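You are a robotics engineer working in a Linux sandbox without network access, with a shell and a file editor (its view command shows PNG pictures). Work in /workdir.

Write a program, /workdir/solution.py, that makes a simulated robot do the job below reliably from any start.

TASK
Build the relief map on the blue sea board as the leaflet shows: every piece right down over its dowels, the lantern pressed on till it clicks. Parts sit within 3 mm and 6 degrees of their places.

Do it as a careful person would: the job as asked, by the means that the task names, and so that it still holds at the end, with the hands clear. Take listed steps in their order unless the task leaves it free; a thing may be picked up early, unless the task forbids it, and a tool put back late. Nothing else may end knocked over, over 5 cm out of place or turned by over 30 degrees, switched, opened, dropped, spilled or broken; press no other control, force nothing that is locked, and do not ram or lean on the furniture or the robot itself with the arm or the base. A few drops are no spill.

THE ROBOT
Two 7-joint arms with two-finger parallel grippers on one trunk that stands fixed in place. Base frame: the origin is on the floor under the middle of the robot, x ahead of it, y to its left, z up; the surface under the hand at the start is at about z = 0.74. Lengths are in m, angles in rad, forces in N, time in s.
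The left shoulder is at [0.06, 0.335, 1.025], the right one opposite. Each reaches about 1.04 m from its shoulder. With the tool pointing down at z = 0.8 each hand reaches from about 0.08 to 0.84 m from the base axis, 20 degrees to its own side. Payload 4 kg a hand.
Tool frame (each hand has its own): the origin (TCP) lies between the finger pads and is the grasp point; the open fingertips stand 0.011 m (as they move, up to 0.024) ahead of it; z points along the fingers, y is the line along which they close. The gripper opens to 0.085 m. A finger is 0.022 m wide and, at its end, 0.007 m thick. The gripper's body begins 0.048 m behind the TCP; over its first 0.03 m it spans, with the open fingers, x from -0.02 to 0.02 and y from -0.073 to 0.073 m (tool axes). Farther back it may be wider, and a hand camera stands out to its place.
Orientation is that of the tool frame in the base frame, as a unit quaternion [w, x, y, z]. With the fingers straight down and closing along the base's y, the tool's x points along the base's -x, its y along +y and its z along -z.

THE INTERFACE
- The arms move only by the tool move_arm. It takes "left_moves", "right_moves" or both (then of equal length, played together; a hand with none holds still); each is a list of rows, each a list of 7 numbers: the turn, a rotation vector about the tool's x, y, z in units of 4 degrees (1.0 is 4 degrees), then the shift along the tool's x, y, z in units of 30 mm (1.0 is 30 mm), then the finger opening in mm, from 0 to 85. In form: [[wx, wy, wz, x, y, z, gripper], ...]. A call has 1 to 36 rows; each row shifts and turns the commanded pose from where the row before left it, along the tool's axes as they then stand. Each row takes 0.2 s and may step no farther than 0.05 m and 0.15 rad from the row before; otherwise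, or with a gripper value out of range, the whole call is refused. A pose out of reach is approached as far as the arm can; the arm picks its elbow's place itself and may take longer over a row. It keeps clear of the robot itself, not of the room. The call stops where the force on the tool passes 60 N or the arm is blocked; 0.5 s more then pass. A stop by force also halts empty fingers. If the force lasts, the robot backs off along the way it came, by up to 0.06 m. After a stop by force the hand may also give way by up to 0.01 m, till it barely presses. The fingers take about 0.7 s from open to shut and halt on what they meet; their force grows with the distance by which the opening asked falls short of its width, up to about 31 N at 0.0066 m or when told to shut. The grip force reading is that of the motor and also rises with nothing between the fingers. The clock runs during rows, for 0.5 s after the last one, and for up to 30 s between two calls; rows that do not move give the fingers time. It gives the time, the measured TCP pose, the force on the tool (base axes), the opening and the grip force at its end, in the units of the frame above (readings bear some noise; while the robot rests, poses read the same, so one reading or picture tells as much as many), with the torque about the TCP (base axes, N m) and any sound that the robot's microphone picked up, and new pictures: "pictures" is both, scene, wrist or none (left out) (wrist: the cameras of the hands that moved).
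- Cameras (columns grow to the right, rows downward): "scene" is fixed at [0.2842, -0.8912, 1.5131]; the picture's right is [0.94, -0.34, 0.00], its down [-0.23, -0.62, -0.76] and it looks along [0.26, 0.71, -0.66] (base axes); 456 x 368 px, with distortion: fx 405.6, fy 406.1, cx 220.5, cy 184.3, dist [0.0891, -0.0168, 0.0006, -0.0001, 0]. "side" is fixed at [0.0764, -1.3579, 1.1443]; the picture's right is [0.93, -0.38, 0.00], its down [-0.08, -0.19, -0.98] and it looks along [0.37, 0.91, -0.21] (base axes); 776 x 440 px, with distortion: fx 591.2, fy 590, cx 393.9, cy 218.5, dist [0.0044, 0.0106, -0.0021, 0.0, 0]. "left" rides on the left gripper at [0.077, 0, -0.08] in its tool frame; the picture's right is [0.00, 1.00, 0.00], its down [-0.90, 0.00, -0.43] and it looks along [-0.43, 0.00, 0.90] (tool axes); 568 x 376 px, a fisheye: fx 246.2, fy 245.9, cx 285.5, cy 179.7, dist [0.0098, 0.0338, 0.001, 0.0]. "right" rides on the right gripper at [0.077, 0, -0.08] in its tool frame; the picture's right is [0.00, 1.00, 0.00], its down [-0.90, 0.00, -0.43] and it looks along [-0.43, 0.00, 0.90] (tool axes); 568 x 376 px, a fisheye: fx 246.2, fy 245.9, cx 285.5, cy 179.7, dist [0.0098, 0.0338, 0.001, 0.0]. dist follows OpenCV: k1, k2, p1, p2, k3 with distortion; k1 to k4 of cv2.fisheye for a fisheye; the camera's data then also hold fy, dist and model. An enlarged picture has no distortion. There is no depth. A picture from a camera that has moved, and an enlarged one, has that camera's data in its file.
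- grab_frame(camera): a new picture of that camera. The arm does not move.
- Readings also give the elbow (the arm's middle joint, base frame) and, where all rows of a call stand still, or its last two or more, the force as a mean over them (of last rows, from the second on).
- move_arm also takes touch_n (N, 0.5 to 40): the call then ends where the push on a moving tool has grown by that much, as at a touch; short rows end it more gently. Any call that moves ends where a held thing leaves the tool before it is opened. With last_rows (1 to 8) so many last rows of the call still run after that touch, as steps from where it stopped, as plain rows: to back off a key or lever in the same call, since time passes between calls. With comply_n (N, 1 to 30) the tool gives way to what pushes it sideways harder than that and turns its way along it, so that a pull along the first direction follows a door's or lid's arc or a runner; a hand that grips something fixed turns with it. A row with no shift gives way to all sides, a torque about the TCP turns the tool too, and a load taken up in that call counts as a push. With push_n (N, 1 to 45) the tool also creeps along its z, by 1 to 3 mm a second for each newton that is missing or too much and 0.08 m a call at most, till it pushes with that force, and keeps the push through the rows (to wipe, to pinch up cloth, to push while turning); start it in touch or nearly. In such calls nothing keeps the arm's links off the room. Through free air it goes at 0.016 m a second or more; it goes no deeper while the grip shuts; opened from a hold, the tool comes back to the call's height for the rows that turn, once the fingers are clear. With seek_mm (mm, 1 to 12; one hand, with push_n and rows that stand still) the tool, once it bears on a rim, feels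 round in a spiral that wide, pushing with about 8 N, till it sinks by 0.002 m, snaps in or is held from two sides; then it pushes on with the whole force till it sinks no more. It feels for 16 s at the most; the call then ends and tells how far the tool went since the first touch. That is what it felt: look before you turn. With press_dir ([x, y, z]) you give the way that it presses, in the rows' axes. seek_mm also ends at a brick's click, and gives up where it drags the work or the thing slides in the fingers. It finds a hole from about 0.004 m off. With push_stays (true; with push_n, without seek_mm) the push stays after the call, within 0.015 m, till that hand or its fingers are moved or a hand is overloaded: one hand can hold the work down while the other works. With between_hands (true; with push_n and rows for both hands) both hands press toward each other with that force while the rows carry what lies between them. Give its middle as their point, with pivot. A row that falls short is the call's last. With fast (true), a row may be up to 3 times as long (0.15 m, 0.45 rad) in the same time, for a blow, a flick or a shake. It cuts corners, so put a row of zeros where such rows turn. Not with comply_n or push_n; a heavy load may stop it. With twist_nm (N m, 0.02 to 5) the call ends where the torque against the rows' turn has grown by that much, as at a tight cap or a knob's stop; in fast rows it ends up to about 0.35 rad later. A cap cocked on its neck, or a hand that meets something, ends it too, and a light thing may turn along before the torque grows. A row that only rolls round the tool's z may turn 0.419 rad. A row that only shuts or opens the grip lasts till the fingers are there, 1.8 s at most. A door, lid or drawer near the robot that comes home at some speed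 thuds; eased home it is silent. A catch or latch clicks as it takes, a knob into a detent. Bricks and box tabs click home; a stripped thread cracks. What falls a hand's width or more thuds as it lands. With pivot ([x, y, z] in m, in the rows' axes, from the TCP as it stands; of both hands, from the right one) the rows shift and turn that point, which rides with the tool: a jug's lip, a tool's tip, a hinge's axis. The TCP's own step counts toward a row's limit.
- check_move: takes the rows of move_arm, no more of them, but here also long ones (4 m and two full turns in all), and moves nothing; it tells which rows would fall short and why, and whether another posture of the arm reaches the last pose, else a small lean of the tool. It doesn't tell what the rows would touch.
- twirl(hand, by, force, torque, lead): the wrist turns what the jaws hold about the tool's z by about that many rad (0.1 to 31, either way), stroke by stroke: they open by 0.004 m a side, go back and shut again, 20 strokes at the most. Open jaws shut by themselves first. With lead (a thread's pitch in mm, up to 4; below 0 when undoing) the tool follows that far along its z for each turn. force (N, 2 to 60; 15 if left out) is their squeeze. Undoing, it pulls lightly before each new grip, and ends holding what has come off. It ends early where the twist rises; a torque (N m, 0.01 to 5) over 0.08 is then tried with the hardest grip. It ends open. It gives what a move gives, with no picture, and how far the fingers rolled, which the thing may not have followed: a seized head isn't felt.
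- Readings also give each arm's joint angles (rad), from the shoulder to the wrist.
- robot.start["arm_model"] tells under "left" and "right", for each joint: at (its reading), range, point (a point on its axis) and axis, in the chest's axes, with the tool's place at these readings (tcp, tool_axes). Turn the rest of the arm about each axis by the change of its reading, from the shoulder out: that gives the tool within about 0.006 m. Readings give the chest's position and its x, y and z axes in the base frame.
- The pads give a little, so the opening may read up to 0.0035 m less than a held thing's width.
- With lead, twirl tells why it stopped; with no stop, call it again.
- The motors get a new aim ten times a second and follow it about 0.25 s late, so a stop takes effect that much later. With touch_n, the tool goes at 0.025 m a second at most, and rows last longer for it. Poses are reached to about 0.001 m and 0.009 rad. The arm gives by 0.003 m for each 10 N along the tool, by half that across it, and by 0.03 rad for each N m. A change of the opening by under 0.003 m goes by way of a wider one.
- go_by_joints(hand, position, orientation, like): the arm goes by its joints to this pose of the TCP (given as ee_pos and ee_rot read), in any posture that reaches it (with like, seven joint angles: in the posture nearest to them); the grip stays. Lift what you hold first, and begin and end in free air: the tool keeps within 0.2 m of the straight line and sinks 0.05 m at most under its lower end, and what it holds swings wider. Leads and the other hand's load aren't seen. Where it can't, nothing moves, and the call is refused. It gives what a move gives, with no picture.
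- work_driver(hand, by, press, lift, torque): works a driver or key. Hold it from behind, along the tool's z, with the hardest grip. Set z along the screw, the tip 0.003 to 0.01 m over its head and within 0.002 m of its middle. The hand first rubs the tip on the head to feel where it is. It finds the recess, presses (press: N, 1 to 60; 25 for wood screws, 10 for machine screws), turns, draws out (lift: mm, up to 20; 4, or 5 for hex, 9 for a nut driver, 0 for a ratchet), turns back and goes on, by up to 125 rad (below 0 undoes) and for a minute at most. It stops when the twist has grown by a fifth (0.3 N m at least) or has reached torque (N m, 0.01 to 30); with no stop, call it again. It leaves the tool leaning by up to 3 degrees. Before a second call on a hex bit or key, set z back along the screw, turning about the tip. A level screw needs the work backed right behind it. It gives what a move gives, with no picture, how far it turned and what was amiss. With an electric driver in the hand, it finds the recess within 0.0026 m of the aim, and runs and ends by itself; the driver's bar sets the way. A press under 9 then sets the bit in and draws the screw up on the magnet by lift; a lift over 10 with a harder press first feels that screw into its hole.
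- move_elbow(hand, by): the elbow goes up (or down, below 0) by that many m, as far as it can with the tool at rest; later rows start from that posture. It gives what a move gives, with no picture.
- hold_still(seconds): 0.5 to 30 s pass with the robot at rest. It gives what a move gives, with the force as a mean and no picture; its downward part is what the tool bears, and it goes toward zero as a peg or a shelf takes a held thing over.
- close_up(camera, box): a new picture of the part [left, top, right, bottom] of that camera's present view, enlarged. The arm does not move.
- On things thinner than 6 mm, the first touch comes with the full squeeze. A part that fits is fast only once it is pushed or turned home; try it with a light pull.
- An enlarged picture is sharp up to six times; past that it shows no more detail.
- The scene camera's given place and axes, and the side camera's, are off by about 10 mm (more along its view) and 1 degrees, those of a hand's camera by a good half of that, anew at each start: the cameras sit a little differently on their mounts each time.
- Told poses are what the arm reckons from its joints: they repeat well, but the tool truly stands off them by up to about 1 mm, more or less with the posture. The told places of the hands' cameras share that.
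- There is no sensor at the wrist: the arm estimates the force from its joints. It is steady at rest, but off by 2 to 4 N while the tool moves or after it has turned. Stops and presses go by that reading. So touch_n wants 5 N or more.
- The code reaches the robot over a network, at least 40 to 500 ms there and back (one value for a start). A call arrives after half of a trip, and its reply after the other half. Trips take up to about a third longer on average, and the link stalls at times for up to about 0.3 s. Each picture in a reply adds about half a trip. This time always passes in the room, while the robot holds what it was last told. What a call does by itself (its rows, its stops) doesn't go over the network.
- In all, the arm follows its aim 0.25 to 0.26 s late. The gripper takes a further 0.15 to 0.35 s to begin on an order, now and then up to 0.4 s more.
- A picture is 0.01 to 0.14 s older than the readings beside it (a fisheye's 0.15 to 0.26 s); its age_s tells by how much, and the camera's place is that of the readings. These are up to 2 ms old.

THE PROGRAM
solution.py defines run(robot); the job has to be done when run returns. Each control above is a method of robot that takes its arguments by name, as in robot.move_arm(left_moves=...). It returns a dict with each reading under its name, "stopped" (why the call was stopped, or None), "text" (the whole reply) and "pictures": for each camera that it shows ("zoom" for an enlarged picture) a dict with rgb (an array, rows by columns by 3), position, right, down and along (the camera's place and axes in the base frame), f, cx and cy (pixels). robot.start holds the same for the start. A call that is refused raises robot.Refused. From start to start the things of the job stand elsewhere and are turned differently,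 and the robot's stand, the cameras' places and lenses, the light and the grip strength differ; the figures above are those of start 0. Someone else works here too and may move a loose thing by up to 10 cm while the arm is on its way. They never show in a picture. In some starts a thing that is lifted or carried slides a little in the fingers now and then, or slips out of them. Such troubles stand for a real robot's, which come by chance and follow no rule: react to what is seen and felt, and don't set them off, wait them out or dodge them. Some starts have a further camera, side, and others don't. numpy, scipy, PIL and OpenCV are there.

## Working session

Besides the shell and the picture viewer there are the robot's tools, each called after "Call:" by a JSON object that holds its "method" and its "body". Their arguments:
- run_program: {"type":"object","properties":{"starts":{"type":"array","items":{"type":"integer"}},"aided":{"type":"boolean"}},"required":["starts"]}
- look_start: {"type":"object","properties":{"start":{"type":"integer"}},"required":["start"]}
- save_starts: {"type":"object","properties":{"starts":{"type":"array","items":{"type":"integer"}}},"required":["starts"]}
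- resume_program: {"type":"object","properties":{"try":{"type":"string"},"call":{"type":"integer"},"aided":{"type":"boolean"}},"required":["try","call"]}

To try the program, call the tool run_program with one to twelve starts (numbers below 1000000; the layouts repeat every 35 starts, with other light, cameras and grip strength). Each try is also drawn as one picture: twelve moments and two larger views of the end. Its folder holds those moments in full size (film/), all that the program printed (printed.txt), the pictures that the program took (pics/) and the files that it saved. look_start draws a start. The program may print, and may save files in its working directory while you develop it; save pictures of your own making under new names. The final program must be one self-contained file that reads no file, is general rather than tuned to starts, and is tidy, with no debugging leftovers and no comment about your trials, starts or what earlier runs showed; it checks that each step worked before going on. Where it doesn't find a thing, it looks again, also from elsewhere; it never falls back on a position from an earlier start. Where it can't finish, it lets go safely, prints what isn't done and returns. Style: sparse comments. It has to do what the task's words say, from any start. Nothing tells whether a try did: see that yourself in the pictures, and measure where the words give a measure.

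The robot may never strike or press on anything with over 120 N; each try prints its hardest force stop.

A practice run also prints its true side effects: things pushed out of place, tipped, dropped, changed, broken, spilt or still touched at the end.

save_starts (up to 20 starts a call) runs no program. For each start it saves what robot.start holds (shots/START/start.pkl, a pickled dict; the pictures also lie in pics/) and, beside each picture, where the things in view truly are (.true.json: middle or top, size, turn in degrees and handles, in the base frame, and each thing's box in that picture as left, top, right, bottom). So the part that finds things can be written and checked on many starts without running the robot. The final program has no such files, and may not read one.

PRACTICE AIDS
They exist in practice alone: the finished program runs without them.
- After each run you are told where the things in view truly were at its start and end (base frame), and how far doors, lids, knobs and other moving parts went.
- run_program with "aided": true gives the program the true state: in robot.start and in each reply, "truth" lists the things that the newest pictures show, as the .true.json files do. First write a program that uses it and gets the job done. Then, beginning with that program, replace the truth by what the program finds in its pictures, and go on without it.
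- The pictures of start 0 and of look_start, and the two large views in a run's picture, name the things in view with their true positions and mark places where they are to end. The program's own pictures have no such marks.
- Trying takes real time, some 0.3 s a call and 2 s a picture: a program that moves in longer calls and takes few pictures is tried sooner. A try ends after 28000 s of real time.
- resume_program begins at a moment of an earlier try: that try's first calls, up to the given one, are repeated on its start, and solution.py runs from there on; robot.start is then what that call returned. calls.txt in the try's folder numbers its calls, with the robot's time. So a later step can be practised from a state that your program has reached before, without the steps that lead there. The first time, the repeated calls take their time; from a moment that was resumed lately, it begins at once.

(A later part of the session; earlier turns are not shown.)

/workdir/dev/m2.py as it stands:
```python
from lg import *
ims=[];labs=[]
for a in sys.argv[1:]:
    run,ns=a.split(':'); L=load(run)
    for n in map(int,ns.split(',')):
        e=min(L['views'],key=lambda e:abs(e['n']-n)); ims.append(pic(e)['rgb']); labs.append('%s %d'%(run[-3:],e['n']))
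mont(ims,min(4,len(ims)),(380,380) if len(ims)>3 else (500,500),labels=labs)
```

View /workdir/v/a.png

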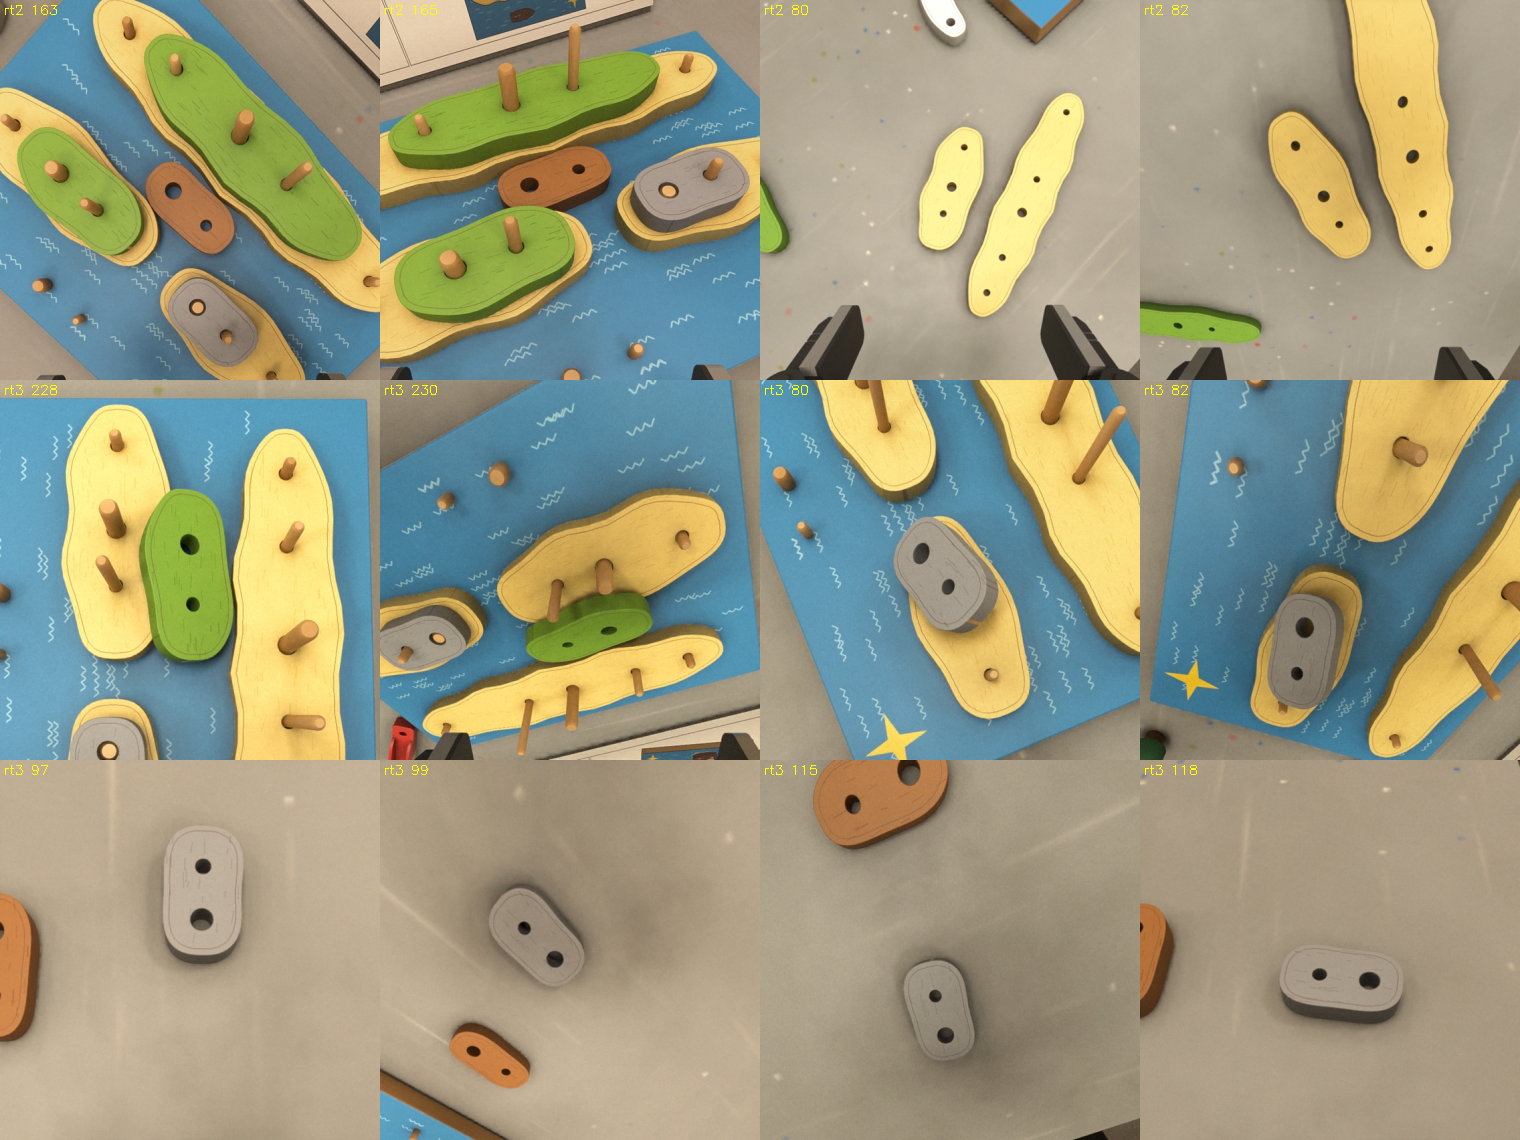

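```bash
cd /workdir/dev; cat src/b_solids.py; cut -c1-200 src/c_parts.py; cat src/d_views.py
```

```text
# ---------------------------------------------------------------- solids
# A solid's edges(eye) gives points, tangents, outward directions and which of them show as edges.

def circle(angles):
    return np.stack([np.cos(angles), np.sin(angles), 0 * angles], -1)


def stack(groups):
    return tuple(np.concatenate(column) for column in zip(*groups))


class Lathe:
    """A turned solid. The profile lists (radius, height) in mm from the foot up; lines are rims that show as creases."""

    def __init__(self, profile, at=(0, 0), lines=(), skip=()):
        self.r, self.z = np.array(profile, float).T * MM
        self.at = np.r_[at, 0] * MM
        self.lines, self.skip = list(lines), list(skip)
        self.low = self.at + [-self.r.max(), -self.r.max(), self.z[0]]
        self.high = self.at + [self.r.max(), self.r.max(), self.z[-1]]

    def contains(self, points):
        q = points - self.at
        return np.hypot(q[..., 0], q[..., 1]) < np.interp(q[..., 2], self.z, self.r, left=0, right=0)

    def skin(self, fineness=1):
        heights = np.unique(np.r_[self.z, spread(self.z[0], self.z[-1], 5 * MM / fineness)])
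        rings = np.interp(heights, self.z, self.r)[:, None, None] * circle(np.arange(12 * fineness) * np.pi / 6 / fineness)
        return (rings + heights[:, None, None] * UP).reshape(-1, 3) + self.at

    def edges(self, eye):
        eye = eye - self.at
        away, toward = np.hypot(*eye[:2]) + 1e-9, np.arctan2(eye[1], eye[0])
        r, z = np.r_[0, self.r, 0], np.r_[self.z[0], self.z, self.z[-1]]
        dr, dz = np.diff(r), np.diff(z)
        bias = dz * r[:-1] + dr * (eye[2] - z[:-1])
        groups = []
        for k in range(len(self.r)):
            angles = spread(0, 2 * np.pi, np.clip(0.012 * norm(eye) / self.r[k], 0.1, 0.26) if self.r[k] > 5 * MM else 0.45)[:-1]
            below, above = (dz[j] * away * np.cos(angles) > bias[j] for j in (k, k + 1))
            shows = (below | above) if k in self.lines else (below != above)
            out = circle(toward + angles)
            groups.append((self.r[k] * out + self.z[k] * UP, np.cross(UP, out), out, shows & (k not in self.skip)))
        for k in np.flatnonzero(dz > 2.2 * MM):
            cosine = bias[k] / (dz[k] * away)
            count = int(dz[k] / (2.2 * MM) + 0.01)
            along = (np.arange(count)[:, None] + 0.5) / count
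            for side in (-1, 1):
                out = circle(np.full(count, toward + side * np.arccos(np.clip(cosine, -1, 1))))
                step = dr[k] * out + dz[k] * UP
                groups.append((r[k] * out + z[k] * UP + along * step, unit(step), out, np.full(count, abs(cosine) < 0.95)))
        points, *rest = stack(groups)
        return (points + self.at, *rest)


class Slab:
    """A plate with an anticlockwise outline and holes (x, diameter) on its x axis, in mm, set in place by pose."""

    def __init__(self, outline, bottom, top, holes=(), pose=np.eye(4), marks=(), foot=True):
        self.outline = np.array(outline, float) * MM
        self.bottom, self.top, self.pose, self.foot = bottom * MM, top * MM, pose, foot
        self.holes = np.array(holes, float).reshape(-1, 2) * [MM, MM / 2]
        ring = np.roll(self.outline, -self.outline[:, 0].argmin(), 0)
        turn = ring[:, 0].argmax()
        self.lower, self.upper = ring[:turn + 1].T, np.r_[ring[turn:], ring[:1]][::-1].T
        self.rim = self.sample(self.outline)
        self.prints = [self.sample(np.array(mark) * MM) for mark in marks]
        for x, radius in self.holes:
            out = circle(np.arange(20) * np.pi / 10)
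            self.prints.append(([x, 0, 0] + radius * out, np.cross(out, UP)))
        self.low, self.high = self.skin().min(0), self.skin().max(0)

    @staticmethod
    def sample(outline):
        ring = np.c_[np.r_[outline, outline[:1]], np.zeros(len(outline) + 1)]
        length = np.r_[0, np.cumsum(norm(np.diff(ring, axis=0), axis=1))]
        stations = spread(0, length[-1], np.clip(length[-1] / 150, 2.5 * MM, 6 * MM))[:-1] + 1.1 * MM
        points, ahead = (np.stack([np.interp(stations + d, length, c) for c in ring.T], 1) for d in (0, 1e-5))
        return points, unit(ahead - points)

    def span(self, x):
        return np.interp(x, *self.lower, left=0, right=0), np.interp(x, *self.upper, left=0, right=0)

    def contains(self, points):
        q = apply(inv(self.pose), points)
        low, high = self.span(q[..., 0])
        return (q[..., 1] > low) & (q[..., 1] < high) & (q[..., 2] > self.bottom) & (q[..., 2] < self.top)

    def skin(self, fineness=1):
        inner = grid(*(spread(a, b, 8 * MM) for a, b in zip(self.outline.min(0), self.outline.max(0))), [self.top])
        low, high = self.span(inner[:, 0])
        rims = [self.rim[0] + z * UP for z in np.linspace(self.bottom, self.top, fineness + 1)]
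        return apply(self.pose, np.concatenate(rims + [inner[(inner[:, 1] > low) & (inner[:, 1] < high)]]))

    def edges(self, eye):
        eye = apply(inv(self.pose), eye)
        near, far = (self.top, self.bottom) if eye[2] > self.bottom else (self.bottom, self.top)
        groups = [(p + near * UP, t, np.cross(t, UP), np.ones(len(p), bool)) for p, t in [self.rim] + self.prints]
        points, tangents = self.rim[0] + far * UP, self.rim[1]
        out = np.cross(tangents, UP)
        groups.append((points, tangents, out, ((unit(eye - points) * out).sum(1) > 0.15) & self.foot))
        points, tangents, out, shows = stack(groups)
        return apply(self.pose, points), tangents @ self.pose[:3, :3].T, out @ self.pose[:3, :3].T, shows


class Body:
    """Solids that move as one. Those listed as hiding only block the view."""

    def __init__(self, solids, hiding=()):
        self.solids, self.bulk = list(solids), list(solids) + list(hiding)
        self.skin = np.concatenate([s.skin() for s in self.bulk])
        self.low, self.high = self.skin.min(0), self.skin.max(0)
        self.middle, self.size = (self.low + self.high) / 2, self.high - self.low
        self.radius = norm(self.skin - self.middle, axis=1).max()

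    def contains(self, points):
        inside = np.zeros(points.shape[:-1], bool)
        within = ((points > self.low) & (points < self.high)).all(-1)
        q = points[within]
        hit = np.zeros(len(q), bool)
        for s in self.bulk:
            near = ((q > s.low) & (q < s.high)).all(-1)
            if near.any():
                hit[near] |= s.contains(q[near])
        inside[within] = hit
        return inside

    def edges(self, eye):
        return stack([s.edges(eye) for s in self.solids])


def rectangle(x0, y0, x1, y1):
    return [(x0, y0), (x1, y0), (x1, y1), (x0, y1)]


def mirrored(half):
    return list(half) + [(x, -y) for x, y in half[::-1] if y]


def shore(length, width, radii):
    """The outline whose radii, in percent of an ellipse's, are given at even steps round it."""
    radii = np.array(radii.split(), float) / 100
    curve = CubicSpline(np.linspace(0, 2 * np.pi, len(radii) + 1), np.r_[radii, radii[0]], bc_type="periodic")
    angles = np.linspace(0, 2 * np.pi, 240, endpoint=False)
    return curve(angles)[:, None] * circle(angles)[:, :2] * [length / 2, width / 2]


UPRIGHT = twist([0, 0, 0, np.pi / 2, 0, 0])
# ---------------------------------------------------------------- the kit
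# Board frame, in mm: x along the long side toward the star, y away from the star, z up from the blue face.

BOARD_THICKNESS = 20 * MM
BOARD_HEIGHT = 0.74 + BOARD_THICKNESS  # till it has been measured
DOWELS = [  # x, y, height, diameter
    (-100, 62, 22, 6), (-62, 62, 34, 6), (-12, 62, 47, 9), (26, 62, 58, 6), (106, 62, 22, 6),
    (-114, -24, 22, 6), (-70, -24, 35, 9), (-41, -24, 46, 6), (40, -24, 23, 9), (64, -24, 34, 6), (106, -24, 22, 6),
    (-40, -86, 11, 9), (-8, -86, 11, 6),
]
STAR = circle(np.arange(8) * np.pi / 4)[:, :2] * np.tile([[18.8], [5.1]], (4, 1)) + [120.2, -84.7]
SEA = Slab(rectangle(-149.65, -109.65, 149.65, 109.65), -20, 0, marks=[STAR], foot=False)
BOARD = Body([SEA] + [Lathe([(d / 2, 0), (d / 2, h - 1.2), (d / 2 - 1.2, h)], (x, y), skip=[0]) for x, y, h, d in DOWELS])
SHEET = Slab(rectangle(-210, 0, 210, 300), -9, 0, pose=twist([0, 0, 2 * MM, 60 * DEG, 0, 0]), foot=False,
             marks=[rectangle(51, 12, 145, 84), rectangle(-202, 8, 202, 97)])
LEAFLET = Body([SHEET], [Slab(rectangle(-210, 0, 210, 200), 0, 3), Slab(rectangle(-150, 130, 150, 200), 0, 200)])


@dataclass(eq=False)
class Kind:
    """A sort of part. It is held at grip (x, z), depth behind the fingertips, with the pads turned by skew."""
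    name: str
    body: Body
    tints: tuple  # by which it stands out from the table
    grip: tuple = (0, 0)
    depth: float = 6
    skew: float = 0
    symmetry: int = 1  # equal poses in a full turn; 0 for a turned part

    @property
    def round(self):
        return self.symmetry == 0

    @property
    def flat(self):
        return len(self.body.bulk) == 1 and not self.round

    @property
    def axis(self):
        return UP if self.round else circle(np.array(self.skew))

    @property
    def steady(self):
        """The tilt from which it surely falls back upright."""
        return (12 if self.round else 66 if self.flat else 36) * DEG


def layer(name, tint, size, holes, radii, grip=0, skew=0):
    return Kind(name, Body([Slab(shore(*size, radii), 0, 12, holes)]), (tint,), (grip, 0), skew=skew * DEG)


TINTS = {  # log of red/green, blue/green and green, each against the table's
    "table": (0, 0, 0), "shade": (0.03, -0.04, -0.45), "white": (-0.04, 0.03, 0.38), "sand": (0.02, -0.39, 0.3),
    "green": (-0.28, -0.8, 0.1), "fir": (-0.48, -0.34, -0.55), "brown": (0.34, -0.43, -0.29),
    "walnut": (0.38, -0.17, -0.9), "red": (0.85, -0.06, -0.87), "blue": (-0.51, 0.32, -0.05),
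}

LONG_BEACH = layer(
    "long beach", "sand", (252, 57), [(-103, 7), (-65, 7), (-15, 10), (23, 7), (103, 7)],
    "98.9 99.2 100.5 102.2 103.9 105.8 106.9 104.1 96.8 96.9 99.8 102.2 95.2 89.4 88.6 95.8 100.2 96.9 93.6 96.3 "
    "106.5 107.9 106.2 104.6 103.7 103.0 102.0 101.1 100.7 101.1 102.1 103.3 104.8 106.6 108.1 104.5 98.7 100.3 "
    "103.6 96.0 89.7 93.1 98.1 91.5 89.7 98.4 102.6 98.6 97.8 105.0 106.9 105.0 103.2 101.8 100.5 99.4", 3, -1.8)
MIDDLE_BEACH = layer(
    "middle beach", "sand", (132, 55), [(-44, 7), (0, 10), (29, 7)],
    "99.7 100.6 102.6 105.0 107.3 108.7 106.5 97.5 90.7 90.6 94.9 101.3 103.4 101.3 99.7 100.4 103.0 103.9 102.5 100.6 "
    "99.7 100.6 102.0 102.9 103.0 104.1 106.3 105.8 95.6 88.6 90.6 99.1 103.3 100.5 98.4 100.5 104.9 105.0 102.8 100.6",
    0, -6.2)
SHORT_BEACH = layer(
    "short beach", "sand", (112, 54), [(-32, 10), (-8, 7), (34, 7)],
    "99.9 101.7 104.4 103.6 97.1 94.7 97.4 99.6 97.4 94.7 97.1 103.6 104.4 101.6 "
    "99.9 101.7 105.1 106.6 98.8 93.0 97.0 99.0 94.3 92.0 101.3 107.5 105.1 101.7", 0, 1.2)
LONG_GRASS = layer(
    "long grass", "green", (164, 49), [(-63, 7), (-13, 10), (25, 7)],
    "100.8 101.8 103.9 105.9 105.6 102.9 95.2 93.6 96.5 99.3 95.8 90.2 88.8 96.5 106.5 107.5 106.0 104.6 103.3 101.8 "
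    "101.0 101.9 103.3 103.7 104.2 105.9 106.8 96.5 89.4 93.8 97.7 94.0 89.4 94.8 105.3 104.8 102.8 101.6 102.2 101.5",
    0, 4)
SHORT_GRASS = layer(
    "short grass", "green", (83, 44), [(-14.5, 10), (14.5, 7)],
    "99.6 101.1 104.2 107.2 109.2 107.8 99.6 92.1 90.8 96.2 105.1 108.0 105.8 101.5 "
    "99.5 101.1 103.8 103.3 103.9 106.1 104.8 97.0 92.5 95.6 105.6 108.8 105.6 101.6", 0, 5.8)
ROCK = layer(
    "rock", "shade", (59, 35), [(-13, 10), (11, 7)],
    "100.9 102.9 107.6 112.5 113.9 108.2 100.7 97.4 100.1 106.8 111.0 109.0 104.1 99.5 "
    "97.6 99.5 104.5 110.3 113.4 109.0 100.8 97.7 102.2 111.8 116.3 113.3 107.8 103.2", -1)
LONG_HILL = layer(
    "long hill", "brown", (108, 41), [(-22, 10), (16, 7)],
    "100.0 101.9 105.6 108.7 105.4 93.9 89.5 93.4 101.7 104.3 102.8 102.3 102.5 101.0 "
    "99.7 101.5 105.0 105.6 98.3 95.7 100.0 99.9 94.0 92.7 102.9 108.7 105.4 101.8", 0, -6)
SHORT_HILL = layer(
    "short hill", "brown", (64, 34), [(-15, 10), (14, 7)],
    "99.7 101.5 105.1 107.0 103.2 96.5 92.8 93.9 100.1 107.8 110.5 108.7 104.8 101.0 "
    "99.1 101.0 105.8 109.2 108.1 99.5 92.5 92.5 99.3 108.3 111.2 109.2 105.5 101.5", 0, -4)
SNOW = layer(
    "snow", "white", (78, 34), [(-21, 10), (17, 7)],
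    "99.7 101.4 103.5 102.5 99.3 98.0 99.5 101.9 103.3 102.6 102.2 102.9 103.1 101.2 "
    "99.7 101.5 105.3 108.3 105.7 95.5 90.1 92.8 101.4 106.8 106.1 104.7 103.3 101.2", 0, -6)

HULL = Slab(mirrored([(-28, -8.9), (-12, -10.9), (12, -10.4), (24.8, -7), (35.8, 0)]), 0, 12, [(-16, 10), (16, 7)])
SAIL = Slab([(-22, 13), (1, 13), (1, 45), (-3, 45)], -2, 2, pose=UPRIGHT)
BOAT = Kind("boat", Body([HULL, Lathe([(1.4, 12), (1.4, 46)], skip=[0])], [SAIL]), ("walnut",))
DECK = Slab(mirrored([(-54.8, -7.8), (-52.8, -9.8), (52.8, -9.8), (54.8, -7.8)]), 0, 10.5, [(-43, 7), (43, 7)])
ARCH = [(-34.5, 10), (34.5, 10), (34.5, 14), (18, 21), (0, 23), (-18, 21), (-34.5, 14)]
BRIDGE = Kind("bridge", Body([DECK], [Slab(ARCH, z, z + 3.5, pose=UPRIGHT) for z in (-10, 6.5)]), ("red",), symmetry=2)
TREE = Kind("tree", Body([Lathe([(8, 0), (8, 13), (12.5, 13), (12.5, 28.4), (9.1, 36.3), (2.4, 44.3)], lines=[2])]),
            ("fir",), (0, 21), 11, symmetry=0)
LIGHTHOUSE = Kind("lighthouse", Body([Lathe([(11.6, 0), (11.3, 20.6), (11.15, 33), (10.95, 47), (13, 47), (13, 50),
                                             (3, 50), (3, 55.5), (2, 56.5)], lines=[1, 2, 5])]),
                  ("white", "red"), (0, 48), 16, symmetry=0)
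TOWER = Kind("tower", Body([Lathe([(11.5, 0), (11.5, 31), (13.5, 33.5), (13.5, 37)])], [Lathe([(13.2, 37), (13.2, 42)])]),
             ("shade",), (0, 35), 16, symmetry=0)
LANTERN = Kind("lantern", Body([Lathe([(9, 0), (9, 13), (9.5, 13), (9.5, 15), (4, 21)], lines=[2, 3, 4])]),
               ("red",), (0, 10), 7, symmetry=0)


def place(kind, x, y, z, turn=0):
    return kind, level(np.array([x, y, z]) * MM, turn * DEG)


LEAFLET_ORDER = [
    place(SHORT_BEACH, 72, -24, 0), place(MIDDLE_BEACH, -70, -24, 0), place(LONG_BEACH, 3, 62, 0),
    place(ROCK, 53, -24, 12), place(SHORT_GRASS, -55.5, -24, 12), place(LONG_GRASS, 1, 62, 12),
    place(SHORT_HILL, -55, -24, 24), place(LONG_HILL, 10, 62, 24),
    place(BOAT, -24, -86, 0), place(SNOW, 9, 62, 36),
    place(BRIDGE, 106, 19, 12, 90), place(LIGHTHOUSE, 64, -24, 24), place(TOWER, 26, 62, 48),
    place(TREE, -100, 62, 12), place(TREE, -62, 62, 24), place(TREE, -114, -24, 12), place(TREE, -41, -24, 36),
    place(LANTERN, 64, -24, 74),
]
# ---------------------------------------------------------------- pictures

SIGHT_STEPS = np.r_[1.0:12:1.5, 12:60:3, 60:330:6] * MM


def camera_pose(picture):
    axes = np.stack([picture[key] for key in ("right", "down", "along")], 1)
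    return frame(picture["position"], Rotation.from_matrix(axes).as_matrix())


def to_pixels(lens, points):
    x, y, z = np.moveaxis(points, -1, 0)
    if lens.get("model") == "fisheye":
        aside = np.hypot(x, y) + 1e-12
        angle = np.arctan2(aside, z)
        scale = angle * np.polyval(np.r_[lens["dist"][::-1], 1], angle ** 2) / aside
    else:
        scale = 1 / np.maximum(z, 1e-4)
    return np.stack([lens["cx"] + lens["f"] * x * scale, lens["cy"] + lens.get("fy", lens["f"]) * y * scale], -1)


def hidden(points, eye, blockers):
    """Which points the (body, pose) pairs hide from the eye."""
    toward, result = unit(eye - points), np.zeros(len(points), bool)
    for body, pose in blockers:
        offset = apply(pose, body.middle) - points
        along = np.clip((offset * toward).sum(1), 0, norm(eye - points, axis=1))
        near = np.flatnonzero((norm(offset - along[:, None] * toward, axis=1) < body.radius) & ~result)
        if len(near):
            start, way = apply(inv(pose), points[near]), toward[near] @ pose[:3, :3]
            result[near] = body.contains(start[:, None] + SIGHT_STEPS[:, None] * way[:, None]).any(1)
    return result


class View:
    """A picture with its camera's pose, as corrected by mount. A hand's picture also has the tool's pose and boxes."""

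    def __init__(self, picture, told, mount=np.eye(4), tool=np.eye(4), boxes=np.zeros((0, 2, 3))):
        self.lens, self.tool, self.boxes = picture, tool, boxes
        self.image = np.asarray(picture["rgb"], np.float32)
        self.size = np.array(self.image.shape[1::-1])
        self.told, self.pose = told, told @ mount
        steps = self.image[::4, 3:] - self.image[::4, :-3]
        self.grain = 1.0 + 1.5 * np.median(norm(steps, axis=2))

    @property
    def eye(self):
        return self.pose[:3, 3]

    def relief(self):
        """For eight directions, how clearly an edge runs across each at or beside a pixel."""
        smooth = cv2.GaussianBlur(self.image, (0, 0), 0.7)
        dx, dy = (cv2.Sobel(smooth, -1, *order, scale=0.4) for order in ((1, 0), (0, 1)))
        xx, xy, yy = (dx * dx).sum(2), (dx * dy).sum(2), (dy * dy).sum(2)
        ways = circle(np.arange(8) * np.pi / 8).astype(np.float32)
        slopes = np.sqrt(np.abs([c * c * xx + 2 * c * s * xy + s * s * yy for c, s, _ in ways]))
        clear = np.maximum(slopes - np.roll(slopes, 4, 0) - np.float32(0.5 * self.grain), 0)
        blur = 1 + (self.lens["f"] > 300) + (self.lens["f"] > 600)
        return np.stack([cv2.GaussianBlur(cv2.dilate(c / (c + 2 * self.grain), np.ones((2 * blur + 1,) * 2)), (0, 0), blur)
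                         for c in clear])

    def project(self, points):
        return to_pixels(self.lens, apply(inv(self.pose), points))

    def inside(self, pixels, border=3):
        return ((pixels > border) & (pixels < self.size - 1 - border)).all(-1)

    def sample(self, pixels, image=None):
        pixels = pixels.astype(np.float32)
        return cv2.remap(self.image if image is None else image, pixels[..., 0], pixels[..., 1], cv2.INTER_LINEAR,
                         borderMode=cv2.BORDER_REPLICATE)

    def cover(self, points, margin=0.0):
        """The pixels within the points' convex outline, grown or shrunk by a margin in metres."""
        mask, local = np.zeros(self.size[::-1], np.uint8), apply(inv(self.pose), points)
        local = local[local[:, 2] > 0.02]
        if len(local) > 2:
            hull = cv2.convexHull(to_pixels(self.lens, local).astype(np.int32))
            cv2.fillConvexPoly(mask, hull, 1)
            width = 2 * abs(margin) * self.lens["f"] / np.median(local[:, 2])
            cv2.polylines(mask, [hull], True, int(margin >= 0), int(np.clip(width, 1, 99)))
        return mask > 0

    def pixel_size(self, point):
        return norm(point - self.eye) / self.lens["f"]

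    def covered(self, points, blockers):
        """Which points lie behind the hand or the blockers."""
        start, eye = apply(inv(self.tool), points)[:, None, None], apply(inv(self.tool), self.eye)
        crossings = np.sort((self.boxes - start) / (eye - start + 1e-12), axis=2)
        result = (np.maximum(crossings[:, :, 0].max(2), 0) < np.minimum(crossings[:, :, 1].min(2), 1)).any(1)
        result[~result] = hidden(points[~result], self.eye, blockers)
        return result

    def trace(self, body, pose, blockers=()):
        """The body's edge points that can be seen, with the edges' normals in the picture."""
        points, tangents, out, shows = body.edges(apply(inv(pose), self.eye))
        beside = apply(pose, (points + 0.4 * MM * out)[shows])
        points, tangents = apply(pose, points[shows]), tangents[shows] @ pose[:3, :3].T
        pixels = self.project(points)
        keep = self.inside(pixels)
        keep[keep] = ~self.covered(beside[keep], [(body, pose), *blockers])
        along = unit(self.project(points[keep] + 1e-4 * tangents[keep]) - pixels[keep])
        return points[keep], along[:, ::-1] * [-1, 1]

    def edges_near(self, pixels, normals, reach):
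        """The offset and the strength of the likeliest edge along each normal."""
        steps = np.arange(-round(2 * reach) - 3, round(2 * reach) + 4) / 2
        line = pixels[:, None] + steps[:, None] * normals[:, None]
        colour = sum(self.sample(line + side * (normals[:, ::-1] * [1, -1])[:, None]) for side in (-0.8, 0, 0.8)) / 3
        slope = norm(colour[:, :-4] + colour[:, 1:-3] - colour[:, 3:-1] - colour[:, 4:], axis=2) / 2
        before, here, after = slope[:, :-2], slope[:, 1:-1], slope[:, 2:]
        rank = ((here >= before) & (here > after)) * np.sqrt(here) * np.exp(-0.5 * (steps[3:-3] / reach) ** 2)
        best = np.arange(len(pixels)), rank.argmax(1)
        bend = np.minimum(before[best] - 2 * here[best] + after[best], -1e-6)
        offset = steps[3:-3][best[1]] + np.clip(0.25 * (before[best] - after[best]) / bend, -0.5, 0.5)
        return offset, np.where(rank[best] > 0, here[best], 0)


@dataclass
class Match:
    pose: np.ndarray
    share: float  # of the edge points in view, the part that lies on an edge of the picture
    count: int

    def shows(self, kind):
        return self.share > (0.86 if kind.flat else 0.72) and self.count >= 20


def fit(views, body, pose, play, reaches, blockers=(), pivot=None):
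    """Moves a body onto the edges in the views. play is how far it is likely to be off, as a twist about pivot."""
    pivot = level(pose[:3, 3], yaw_of(pose)) if pivot is None else pivot
    carried, x, prior = inv(pivot) @ pose, np.zeros(6), np.asarray(play, float) ** -2
    share, count = 0.0, 0
    for reach in reaches:
        now, found = pivot @ twist(x), []
        for view in views:
            points, normals = view.trace(body, now @ carried, blockers)
            if len(points):
                pixels, size = view.project(points), view.pixel_size(points.mean(0))
                span = np.clip(reach / size, 1.5, 40)
                offset, strength = view.edges_near(pixels, normals, span)
                found.append((view, apply(inv(now), points), normals, (pixels * normals).sum(1) + offset,
                              np.clip(strength / view.grain - 1, 0, 4) / 4, max(span / 5, 0.4), max(0.4 * MM / size, 0.8)))
        if not found:
            return Match(pose, 0.0, 0)
        for _ in range(4):
            now, normal, slope, hits = pivot @ twist(x), np.diag(prior), prior * x, []
            for view, local, normals, target, weight, scale, tolerance in found:
                probes = apply(now, local)[:, None] + np.r_[np.zeros((1, 3)), 1e-5 * pivot[:3, :3].T]
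                across = (view.project(probes) * normals[:, None]).sum(2)
                miss, rate = across[:, 0] - target, (across[:, 1:] - across[:, :1]) / 1e-5
                jacobian = np.c_[rate, np.cross(local @ twist(x)[:3, :3].T, rate)]
                trust = weight / (scale ** 2 + miss ** 2)
                normal = normal + jacobian.T @ (jacobian * trust[:, None])
                slope = slope + jacobian.T @ (trust * miss)
                hits.append((abs(miss) < tolerance) & (weight > 0))
            x = x - np.linalg.solve(normal, slope)
        share, count = np.concatenate(hits).mean(), sum(map(len, hits))
    return Match(pivot @ twist(x) @ carried, share, count)
```

```bash
cd /workdir/runs; cut -c1-150 015_start5/notes.txt | grep -v "^\[.*\]   \(hold\|board\|off\|set\)" | grep -v "riddle\|width\|put down\|\] plan.*direct" | sed -n '12,175p'
```

```text
[69] plan 3.3 staged
[72] take right lean 20 roll -0 moved (0.1 0.1 0.8 | 0.0 0.0 -0.0)
[75] chaos
[77] SETBACK DROP rock [ 0.62 -0.31  0.85] 198.1 False
[78] trouble the rock slipped out
[84] examine rock [ 0.6  -0.27  0.75] 0.38 256 [ 0.63 -0.29  0.76] tilt 88
[88] examine rock [ 0.6  -0.16  0.75] 0.25 220 [ 0.61 -0.14  0.76] tilt 89
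[92] examine rock [ 0.6  -0.04  0.75] 0.32 261 [ 0.59 -0.03  0.78] tilt 99
[96] examine rock [ 0.62 -0.31  0.76] 0.46 205 [ 0.62 -0.31  0.76] tilt 94
[102] examine rock [ 0.51 -0.21  0.75] 0.45 177 [ 0.49 -0.21  0.75] tilt 80
[106] examine rock [ 0.88 -0.08  0.75] 0.40 126 [ 0.87 -0.06  0.77] tilt 93
[110] examine rock [ 0.65 -0.01  0.77] 0.32 197 [0.64 0.07 0.78] tilt 172
[116] examine rock [ 0.64 -0.28  0.75] 0.36 215 [ 0.62 -0.31  0.76] tilt 83
[124] examine rock [ 0.65 -0.2   0.75] 0.23 265 [ 0.67 -0.18  0.77] tilt 105
[128] examine rock [0.7  0.08 0.77] 0.43 258 [0.73 0.08 0.82] tilt 90
[132] examine rock [0.62 0.17 0.77] 0.43 228 [0.62 0.16 0.78] tilt 99
[138] examine rock [ 0.82 -0.1   0.75] 0.29 170 [ 0.85 -0.11  0.76] tilt 92
[142] examine rock [0.7  0.12 0.77] 0.43 218 [0.7  0.13 0.78] tilt 91
[146] examine rock [0.62 0.08 0.77] 0.35 221 [0.64 0.07 0.78] tilt 9
[153] examine rock [ 0.65 -0.09  0.75] 0.27 233 [ 0.66 -0.11  0.76] tilt 76
[159] examine rock [1.03 0.72 0.75] 0.50 268 [1.   0.74 0.76] tilt 102
[161] trouble the rock is not to be seen
[168] examine rock [ 0.6  -0.27  0.75] 0.16 142 [ 0.6  -0.27  0.76] tilt 89
[172] examine rock [ 0.5  -0.22  0.75] 0.23 200 [ 0.49 -0.21  0.76] tilt 95
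[176] examine rock [ 0.65 -0.24  0.75] 0.40 252 [ 0.66 -0.27  0.76] tilt 94
[180] examine rock [ 0.62 -0.31  0.76] 0.41 217 [ 0.62 -0.31  0.76] tilt 84
[188] examine rock [ 0.59 -0.16  0.75] 0.13 239 [ 0.58 -0.16  0.76] tilt 88
[194] examine rock [ 0.57 -0.04  0.75] 0.52 264 [ 0.59 -0.03  0.78] tilt 95
[198] examine rock [ 0.26 -0.13  0.75] 0.43 194 [ 0.24 -0.12  0.75] tilt 95
[202] examine rock [0.64 0.13 0.77] 0.41 265 [0.63 0.1  0.79] tilt 131
[208] examine rock [ 0.66 -0.2   0.75] 0.29 195 [ 0.67 -0.18  0.76] tilt 94
[212] examine rock [ 0.84 -0.1   0.75] 0.37 161 [ 0.84 -0.12  0.76] tilt 92
[216] examine rock [0.7  0.2  0.77] 0.38 248 [0.7  0.18 0.78] tilt 94
[224] examine rock [ 0.42 -0.04  0.75] 0.21 244 [ 0.41 -0.05  0.77] tilt 90
[228] examine rock [0.62 0.24 0.77] 0.44 225 [0.63 0.22 0.78] tilt 86
[236] examine rock [0.25 0.59 0.75] 0.82 266 [0.24 0.59 0.76] tilt 90
[236] rescue 3.2
[238] trouble the rock is not where it was
[240] check board 0.92 519 (0.5 0.5 -0.0 | 0.0 -0.0 -0.0)
[246] examine rock [0.24 0.59 0.76] 0.33 267 [0.25 0.61 0.75] tilt 85
[252] examine rock [0.63 0.22 0.77] 0.28 160 [0.62 0.2  0.78] tilt 89
[256] examine rock [0.81 0.35 0.75] 0.36 194 [0.82 0.32 0.76] tilt 101
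[260] examine rock [0.59 0.16 0.77] 0.27 266 [0.61 0.15 0.78] tilt 93
[266] examine rock [0.63 0.19 0.77] 0.32 186 [0.61 0.2  0.77] tilt 88
[270] examine rock [0.25 0.04 0.75] 0.70 194 [0.24 0.03 0.74] tilt 102
[270] rescue 1.7
[272] trouble the rock is not where it was
[278] examine rock [0.24 0.03 0.76] 0.46 194 [0.24 0.05 0.75] tilt 96
[284] examine rock [0.25 0.27 0.75] 0.55 266 [0.24 0.26 0.76] tilt 93
[288] examine rock [0.7  0.06 0.77] 0.33 187 [0.64 0.07 0.78] tilt 13
[292] examine rock [0.62 0.15 0.77] 0.32 235 [0.63 0.14 0.8 ] tilt 168
[298] examine rock [ 0.25 -0.03  0.75] 0.74 196 [ 0.24 -0.02  0.74] tilt 101
[298] rescue 2.8
[301] trouble the rock is not where it was
[308] examine rock [ 0.24 -0.02  0.76] 0.45 262 [ 0.22 -0.02  0.76] tilt 90
[314] examine rock [0.25 0.23 0.75] 0.30 195 [0.24 0.21 0.76] tilt 98
[318] examine rock [ 0.59 -0.12  0.75] 0.15 191 [ 0.6  -0.13  0.76] tilt 103
[322] examine rock [ 0.65 -0.09  0.75] 0.32 230 [ 0.66 -0.11  0.76] tilt 95
[328] examine rock [0.25 0.12 0.75] 0.55 266 [0.24 0.13 0.76] tilt 93
[332] examine rock [0.25 0.15 0.75] 0.53 268 [0.25 0.12 0.77] tilt 78
[339] examine rock [ 0.25 -0.06  0.75] 0.48 267 [ 0.23 -0.05  0.76] tilt 90
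[343] examine rock [ 0.25 -0.23  0.75] 0.60 268 [ 0.25 -0.22  0.76] tilt 78
[347] examine rock [ 0.37 -0.28  0.75] 0.23 176 [ 0.36 -0.26  0.76] tilt 95
[354] examine rock [ 0.44 -0.04  0.75] 0.15 176 [ 0.41 -0.07  0.76] tilt 102
[359] examine rock [ 0.81 -0.09  0.75] 0.26 247 [ 0.82 -0.11  0.76] tilt 84
[366] examine rock [0.25 0.59 0.75] 0.69 195 [0.25 0.56 0.75] tilt 90
[366] rescue 2.5
[368] trouble the rock is not where it was
[370] check board 0.90 523 (0.4 0.4 0.1 | -0.0 -0.0 -0.0)
[376] examine rock [0.25 0.56 0.76] 0.81 267 [0.24 0.55 0.76] tilt 90
[376] rescue 3.3
[378] trouble the rock is not where it was
[384] examine rock [0.24 0.55 0.76] 0.46 261 [0.25 0.57 0.76] tilt 96
[392] examine rock [0.25 0.06 0.75] 0.51 265 [0.25 0.05 0.76] tilt 105
[396] examine rock [0.71 0.2  0.77] 0.37 219 [0.71 0.19 0.78] tilt 83
[400] examine rock [ 0.43 -0.04  0.75] 0.15 238 [ 0.41 -0.05  0.77] tilt 88
[408] examine rock [0.25 0.26 0.75] 0.47 195 [0.24 0.25 0.76] tilt 98
[412] examine rock [0.62 0.15 0.77] 0.33 202 [0.64 0.07 0.78] tilt 4
[416] examine rock [0.71 0.01 0.77] 0.25 180 [0.64 0.06 0.78] tilt 4
[425] examine rock [ 0.25 -0.29  0.75] 0.59 265 [ 0.24 -0.28  0.75] tilt 96
[429] examine rock [ 0.25 -0.32  0.75] 0.56 266 [ 0.24 -0.31  0.76] tilt 84
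[433] examine rock [ 0.25 -0.47  0.75] 0.20 266 [ 0.24 -0.48  0.76] tilt 91
[439] examine rock [ 0.74 -0.04  0.75] 0.41 193 [ 0.74 -0.04  0.76] tilt 87
[444] examine rock [ 0.84 -0.04  0.75] 0.53 266 [ 0.84 -0.02  0.76] tilt 80
[444] trouble the rock is not to be seen
[450] examine rock [0.25 0.54 0.75] 0.19 262 [0.23 0.55 0.75] tilt 3
[454] examine rock [0.25 0.45 0.75] 0.41 193 [0.24 0.46 0.76] tilt 97
[458] examine rock [0.25 0.42 0.75] 0.24 248 [0.23 0.4  0.75] tilt 178
[464] examine rock [0.25 0.57 0.75] 0.82 266 [0.24 0.56 0.76] tilt 90
[464] rescue 3.2
[466] trouble the rock is not where it was
[468] check board 0.91 521 (0.4 0.5 0.2 | -0.0 -0.0 -0.0)
[474] examine rock [0.24 0.56 0.76] 0.47 263 [0.25 0.57 0.76] tilt 96
[480] examine rock [0.25 0.2  0.75] 0.51 265 [0.24 0.2  0.76] tilt 98
[484] examine rock [0.6  0.28 0.75] 0.31 191 [0.62 0.28 0.76] tilt 89
[490] examine rock [0.62 0.19 0.77] 0.37 168 [0.62 0.18 0.78] tilt 96
[494] examine rock [0.8  0.32 0.75] 0.41 195 [0.82 0.3  0.76] tilt 79
[498] examine rock [0.62 0.06 0.77] 0.30 252 [0.62 0.07 0.79] tilt 94
[504] examine rock [0.88 0.36 0.75] 0.55 255 [0.85 0.35 0.76] tilt 100
[510] examine rock [0.7  0.14 0.77] 0.40 170 [0.64 0.07 0.78] tilt 7
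[514] examine rock [0.62 0.16 0.77] 0.31 148 [0.65 0.07 0.78] tilt 8
[520] examine rock [0.81 0.41 0.75] 0.35 249 [0.81 0.41 0.76] tilt 92
[524] examine rock [0.73 0.12 0.77] 0.33 175 [0.65 0.07 0.78] tilt 172
[531] examine rock [ 0.25 -0.09  0.75] 0.39 265 [ 0.23 -0.06  0.76] tilt 90
[537] examine rock [ 0.38 -0.27  0.75] 0.29 219 [ 0.37 -0.25  0.76] tilt 87
[541] examine rock [ 0.68 -0.31  0.75] 0.91 257 [ 0.67 -0.3   0.75] tilt 23
[541] rescue 2.3
[543] take right lean 10 roll -0 moved (0.0 0.4 1.6 | 0.5 -1.5 0.4)
[545] lay down [ 0.5  -0.32  0.75] lean 25 roll 10 tilt 18
[556] examine rock [ 0.52 -0.35  0.75] 0.98 238 [ 0.51 -0.32  0.75] tilt 1
[559] take right lean 10 roll 0 moved (-0.1 0.1 0.5 | 0.0 -0.0 0.0)
[562] chaos
[564] SETBACK DROP rock [ 0.59 -0.18  0.85] 1627.0 False
[565] trouble the rock slipped out
[571] examine rock [ 0.58 -0.16  0.75] 0.43 244 [ 0.59 -0.18  0.75] tilt 1
[575] examine rock [ 0.58 -0.21  0.75] 1.00 237 [ 0.59 -0.19  0.75] tilt 1
[578] take right lean 0 roll 0 moved (0.1 0.0 0.8 | 0.0 0.0 0.4)
[587] == short grass
[590] take left lean 20 roll -0 moved (-0.6 1.1 0.5 | 0.0 -0.0 0.0)
[598] == long grass
[598] plan 3.6 staged
[600] take left lean 30 roll 0 moved (1.4 0.3 0.2 | 0.0 0.0 0.1)
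[603] chaos
[605] SETBACK DROP long grass [0.65 0.3  0.9 ] 1744.1 False
[606] trouble the long grass slipped out
[612] examine long grass [0.67 0.3  0.77] 0.94 429 [0.67 0.3  0.76] tilt 12
[612] rescue 0.6
[614] take left lean -0 roll 0 moved (-0.5 1.0 1.7 | 2.3 0.2 0.2)
[616] lay down [0.51 0.34 0.74] lean -12 roll 3 tilt 0
[627] examine long grass [0.51 0.34 0.77] 0.97 463 [0.51 0.34 0.74] tilt 2
[629] take left lean 10 roll 0 moved (-0.4 0.1 0.1 | 0.0 0.0 -0.0)
[637] == short hill
[640] take right lean 20 roll 0 moved (0.4 -0.1 0.6 | -0.0 -0.0 -0.0)
[648] == long hill
[651] take left lean 0 roll 0 moved (1.2 1.3 0.9 | -0.0 0.0 -0.1)
[659] == boat
[661] take left lean 10 roll 0 moved (0.0 -0.4 0.1 | -0.0 -0.0 0.3)
[664] chaos
[666] SETBACK DROP boat [0.58 0.15 0.84] 1918.8 False
[667] trouble the boat slipped out
[673] examine boat [0.54 0.13 0.77] 0.61 393 [0.52 0.14 0.75] tilt 89
[677] examine boat [0.58 0.14 0.76] 0.34 399 [0.56 0.13 0.77] tilt 98
[692] trouble the boat is not to be seen
[699] examine boat [0.54 0.15 0.77] 0.64 389 [0.52 0.14 0.75] tilt 90
[703] examine boat [0.58 0.14 0.76] 0.28 303 [0.53 0.14 0.75] tilt 89
[711] examine boat [ 0.59 -0.1   0.77] 0.16 338 [ 0.6  -0.13  0.75] tilt 87
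[718] examine boat [ 0.64 -0.18  0.77] 0.17 212 [ 0.65 -0.19  0.79] tilt 168
[722] examine boat [ 0.59 -0.2   0.77] 0.13 326 [ 0.6  -0.18  0.75] tilt 94
[732] trouble the boat is not to be seen
[735] check board 0.84 399 (0.5 0.2 0.3 | 0.0 0.0 -0.0)
[741] examine boat [0.54 0.13 0.77] 0.65 318 [0.52 0.14 0.75] tilt 89
[745] examine boat [0.58 0.14 0.76] 0.49 303 [0.54 0.14 0.75] tilt 95
[760] trouble the boat is not to be seen
[767] examine boat [0.54 0.15 0.77] 0.71 317 [0.52 0.14 0.76] tilt 91
[767] rescue 4.5
[770] trouble the boat is not where it was
[776] examine boat [0.54 0.13 0.77] 0.77 375 [0.52 0.13 0.75] tilt 91
[776] rescue 2.8
[778] take right lean -30 roll 0 moved (0.3 0.1 0.0 | 0.2 0.1 -0.1)
[780] lay down [ 0.51 -0.33  0.75] lean 45 roll -0 tilt 15
[792] examine boat [ 0.51 -0.35  0.77] 0.81 399 [ 0.51 -0.33  0.76] tilt 0
[794] take right lean 10 roll 0 moved (0.0 0.3 0.3 | -0.0 0.0 0.3)
[802] == snow
[805] take left lean 20 roll 0 moved (1.8 -1.0 -0.5 | -0.0 -0.0 0.1)
```

```bash
cd /workdir/dev; export OMP_NUM_THREADS=1 OPENBLAS_NUM_THREADS=1; python m2.py 015_start5:80,94,96,541,236,270,671,673,697,699,776,792
```

```text
(no output)
```

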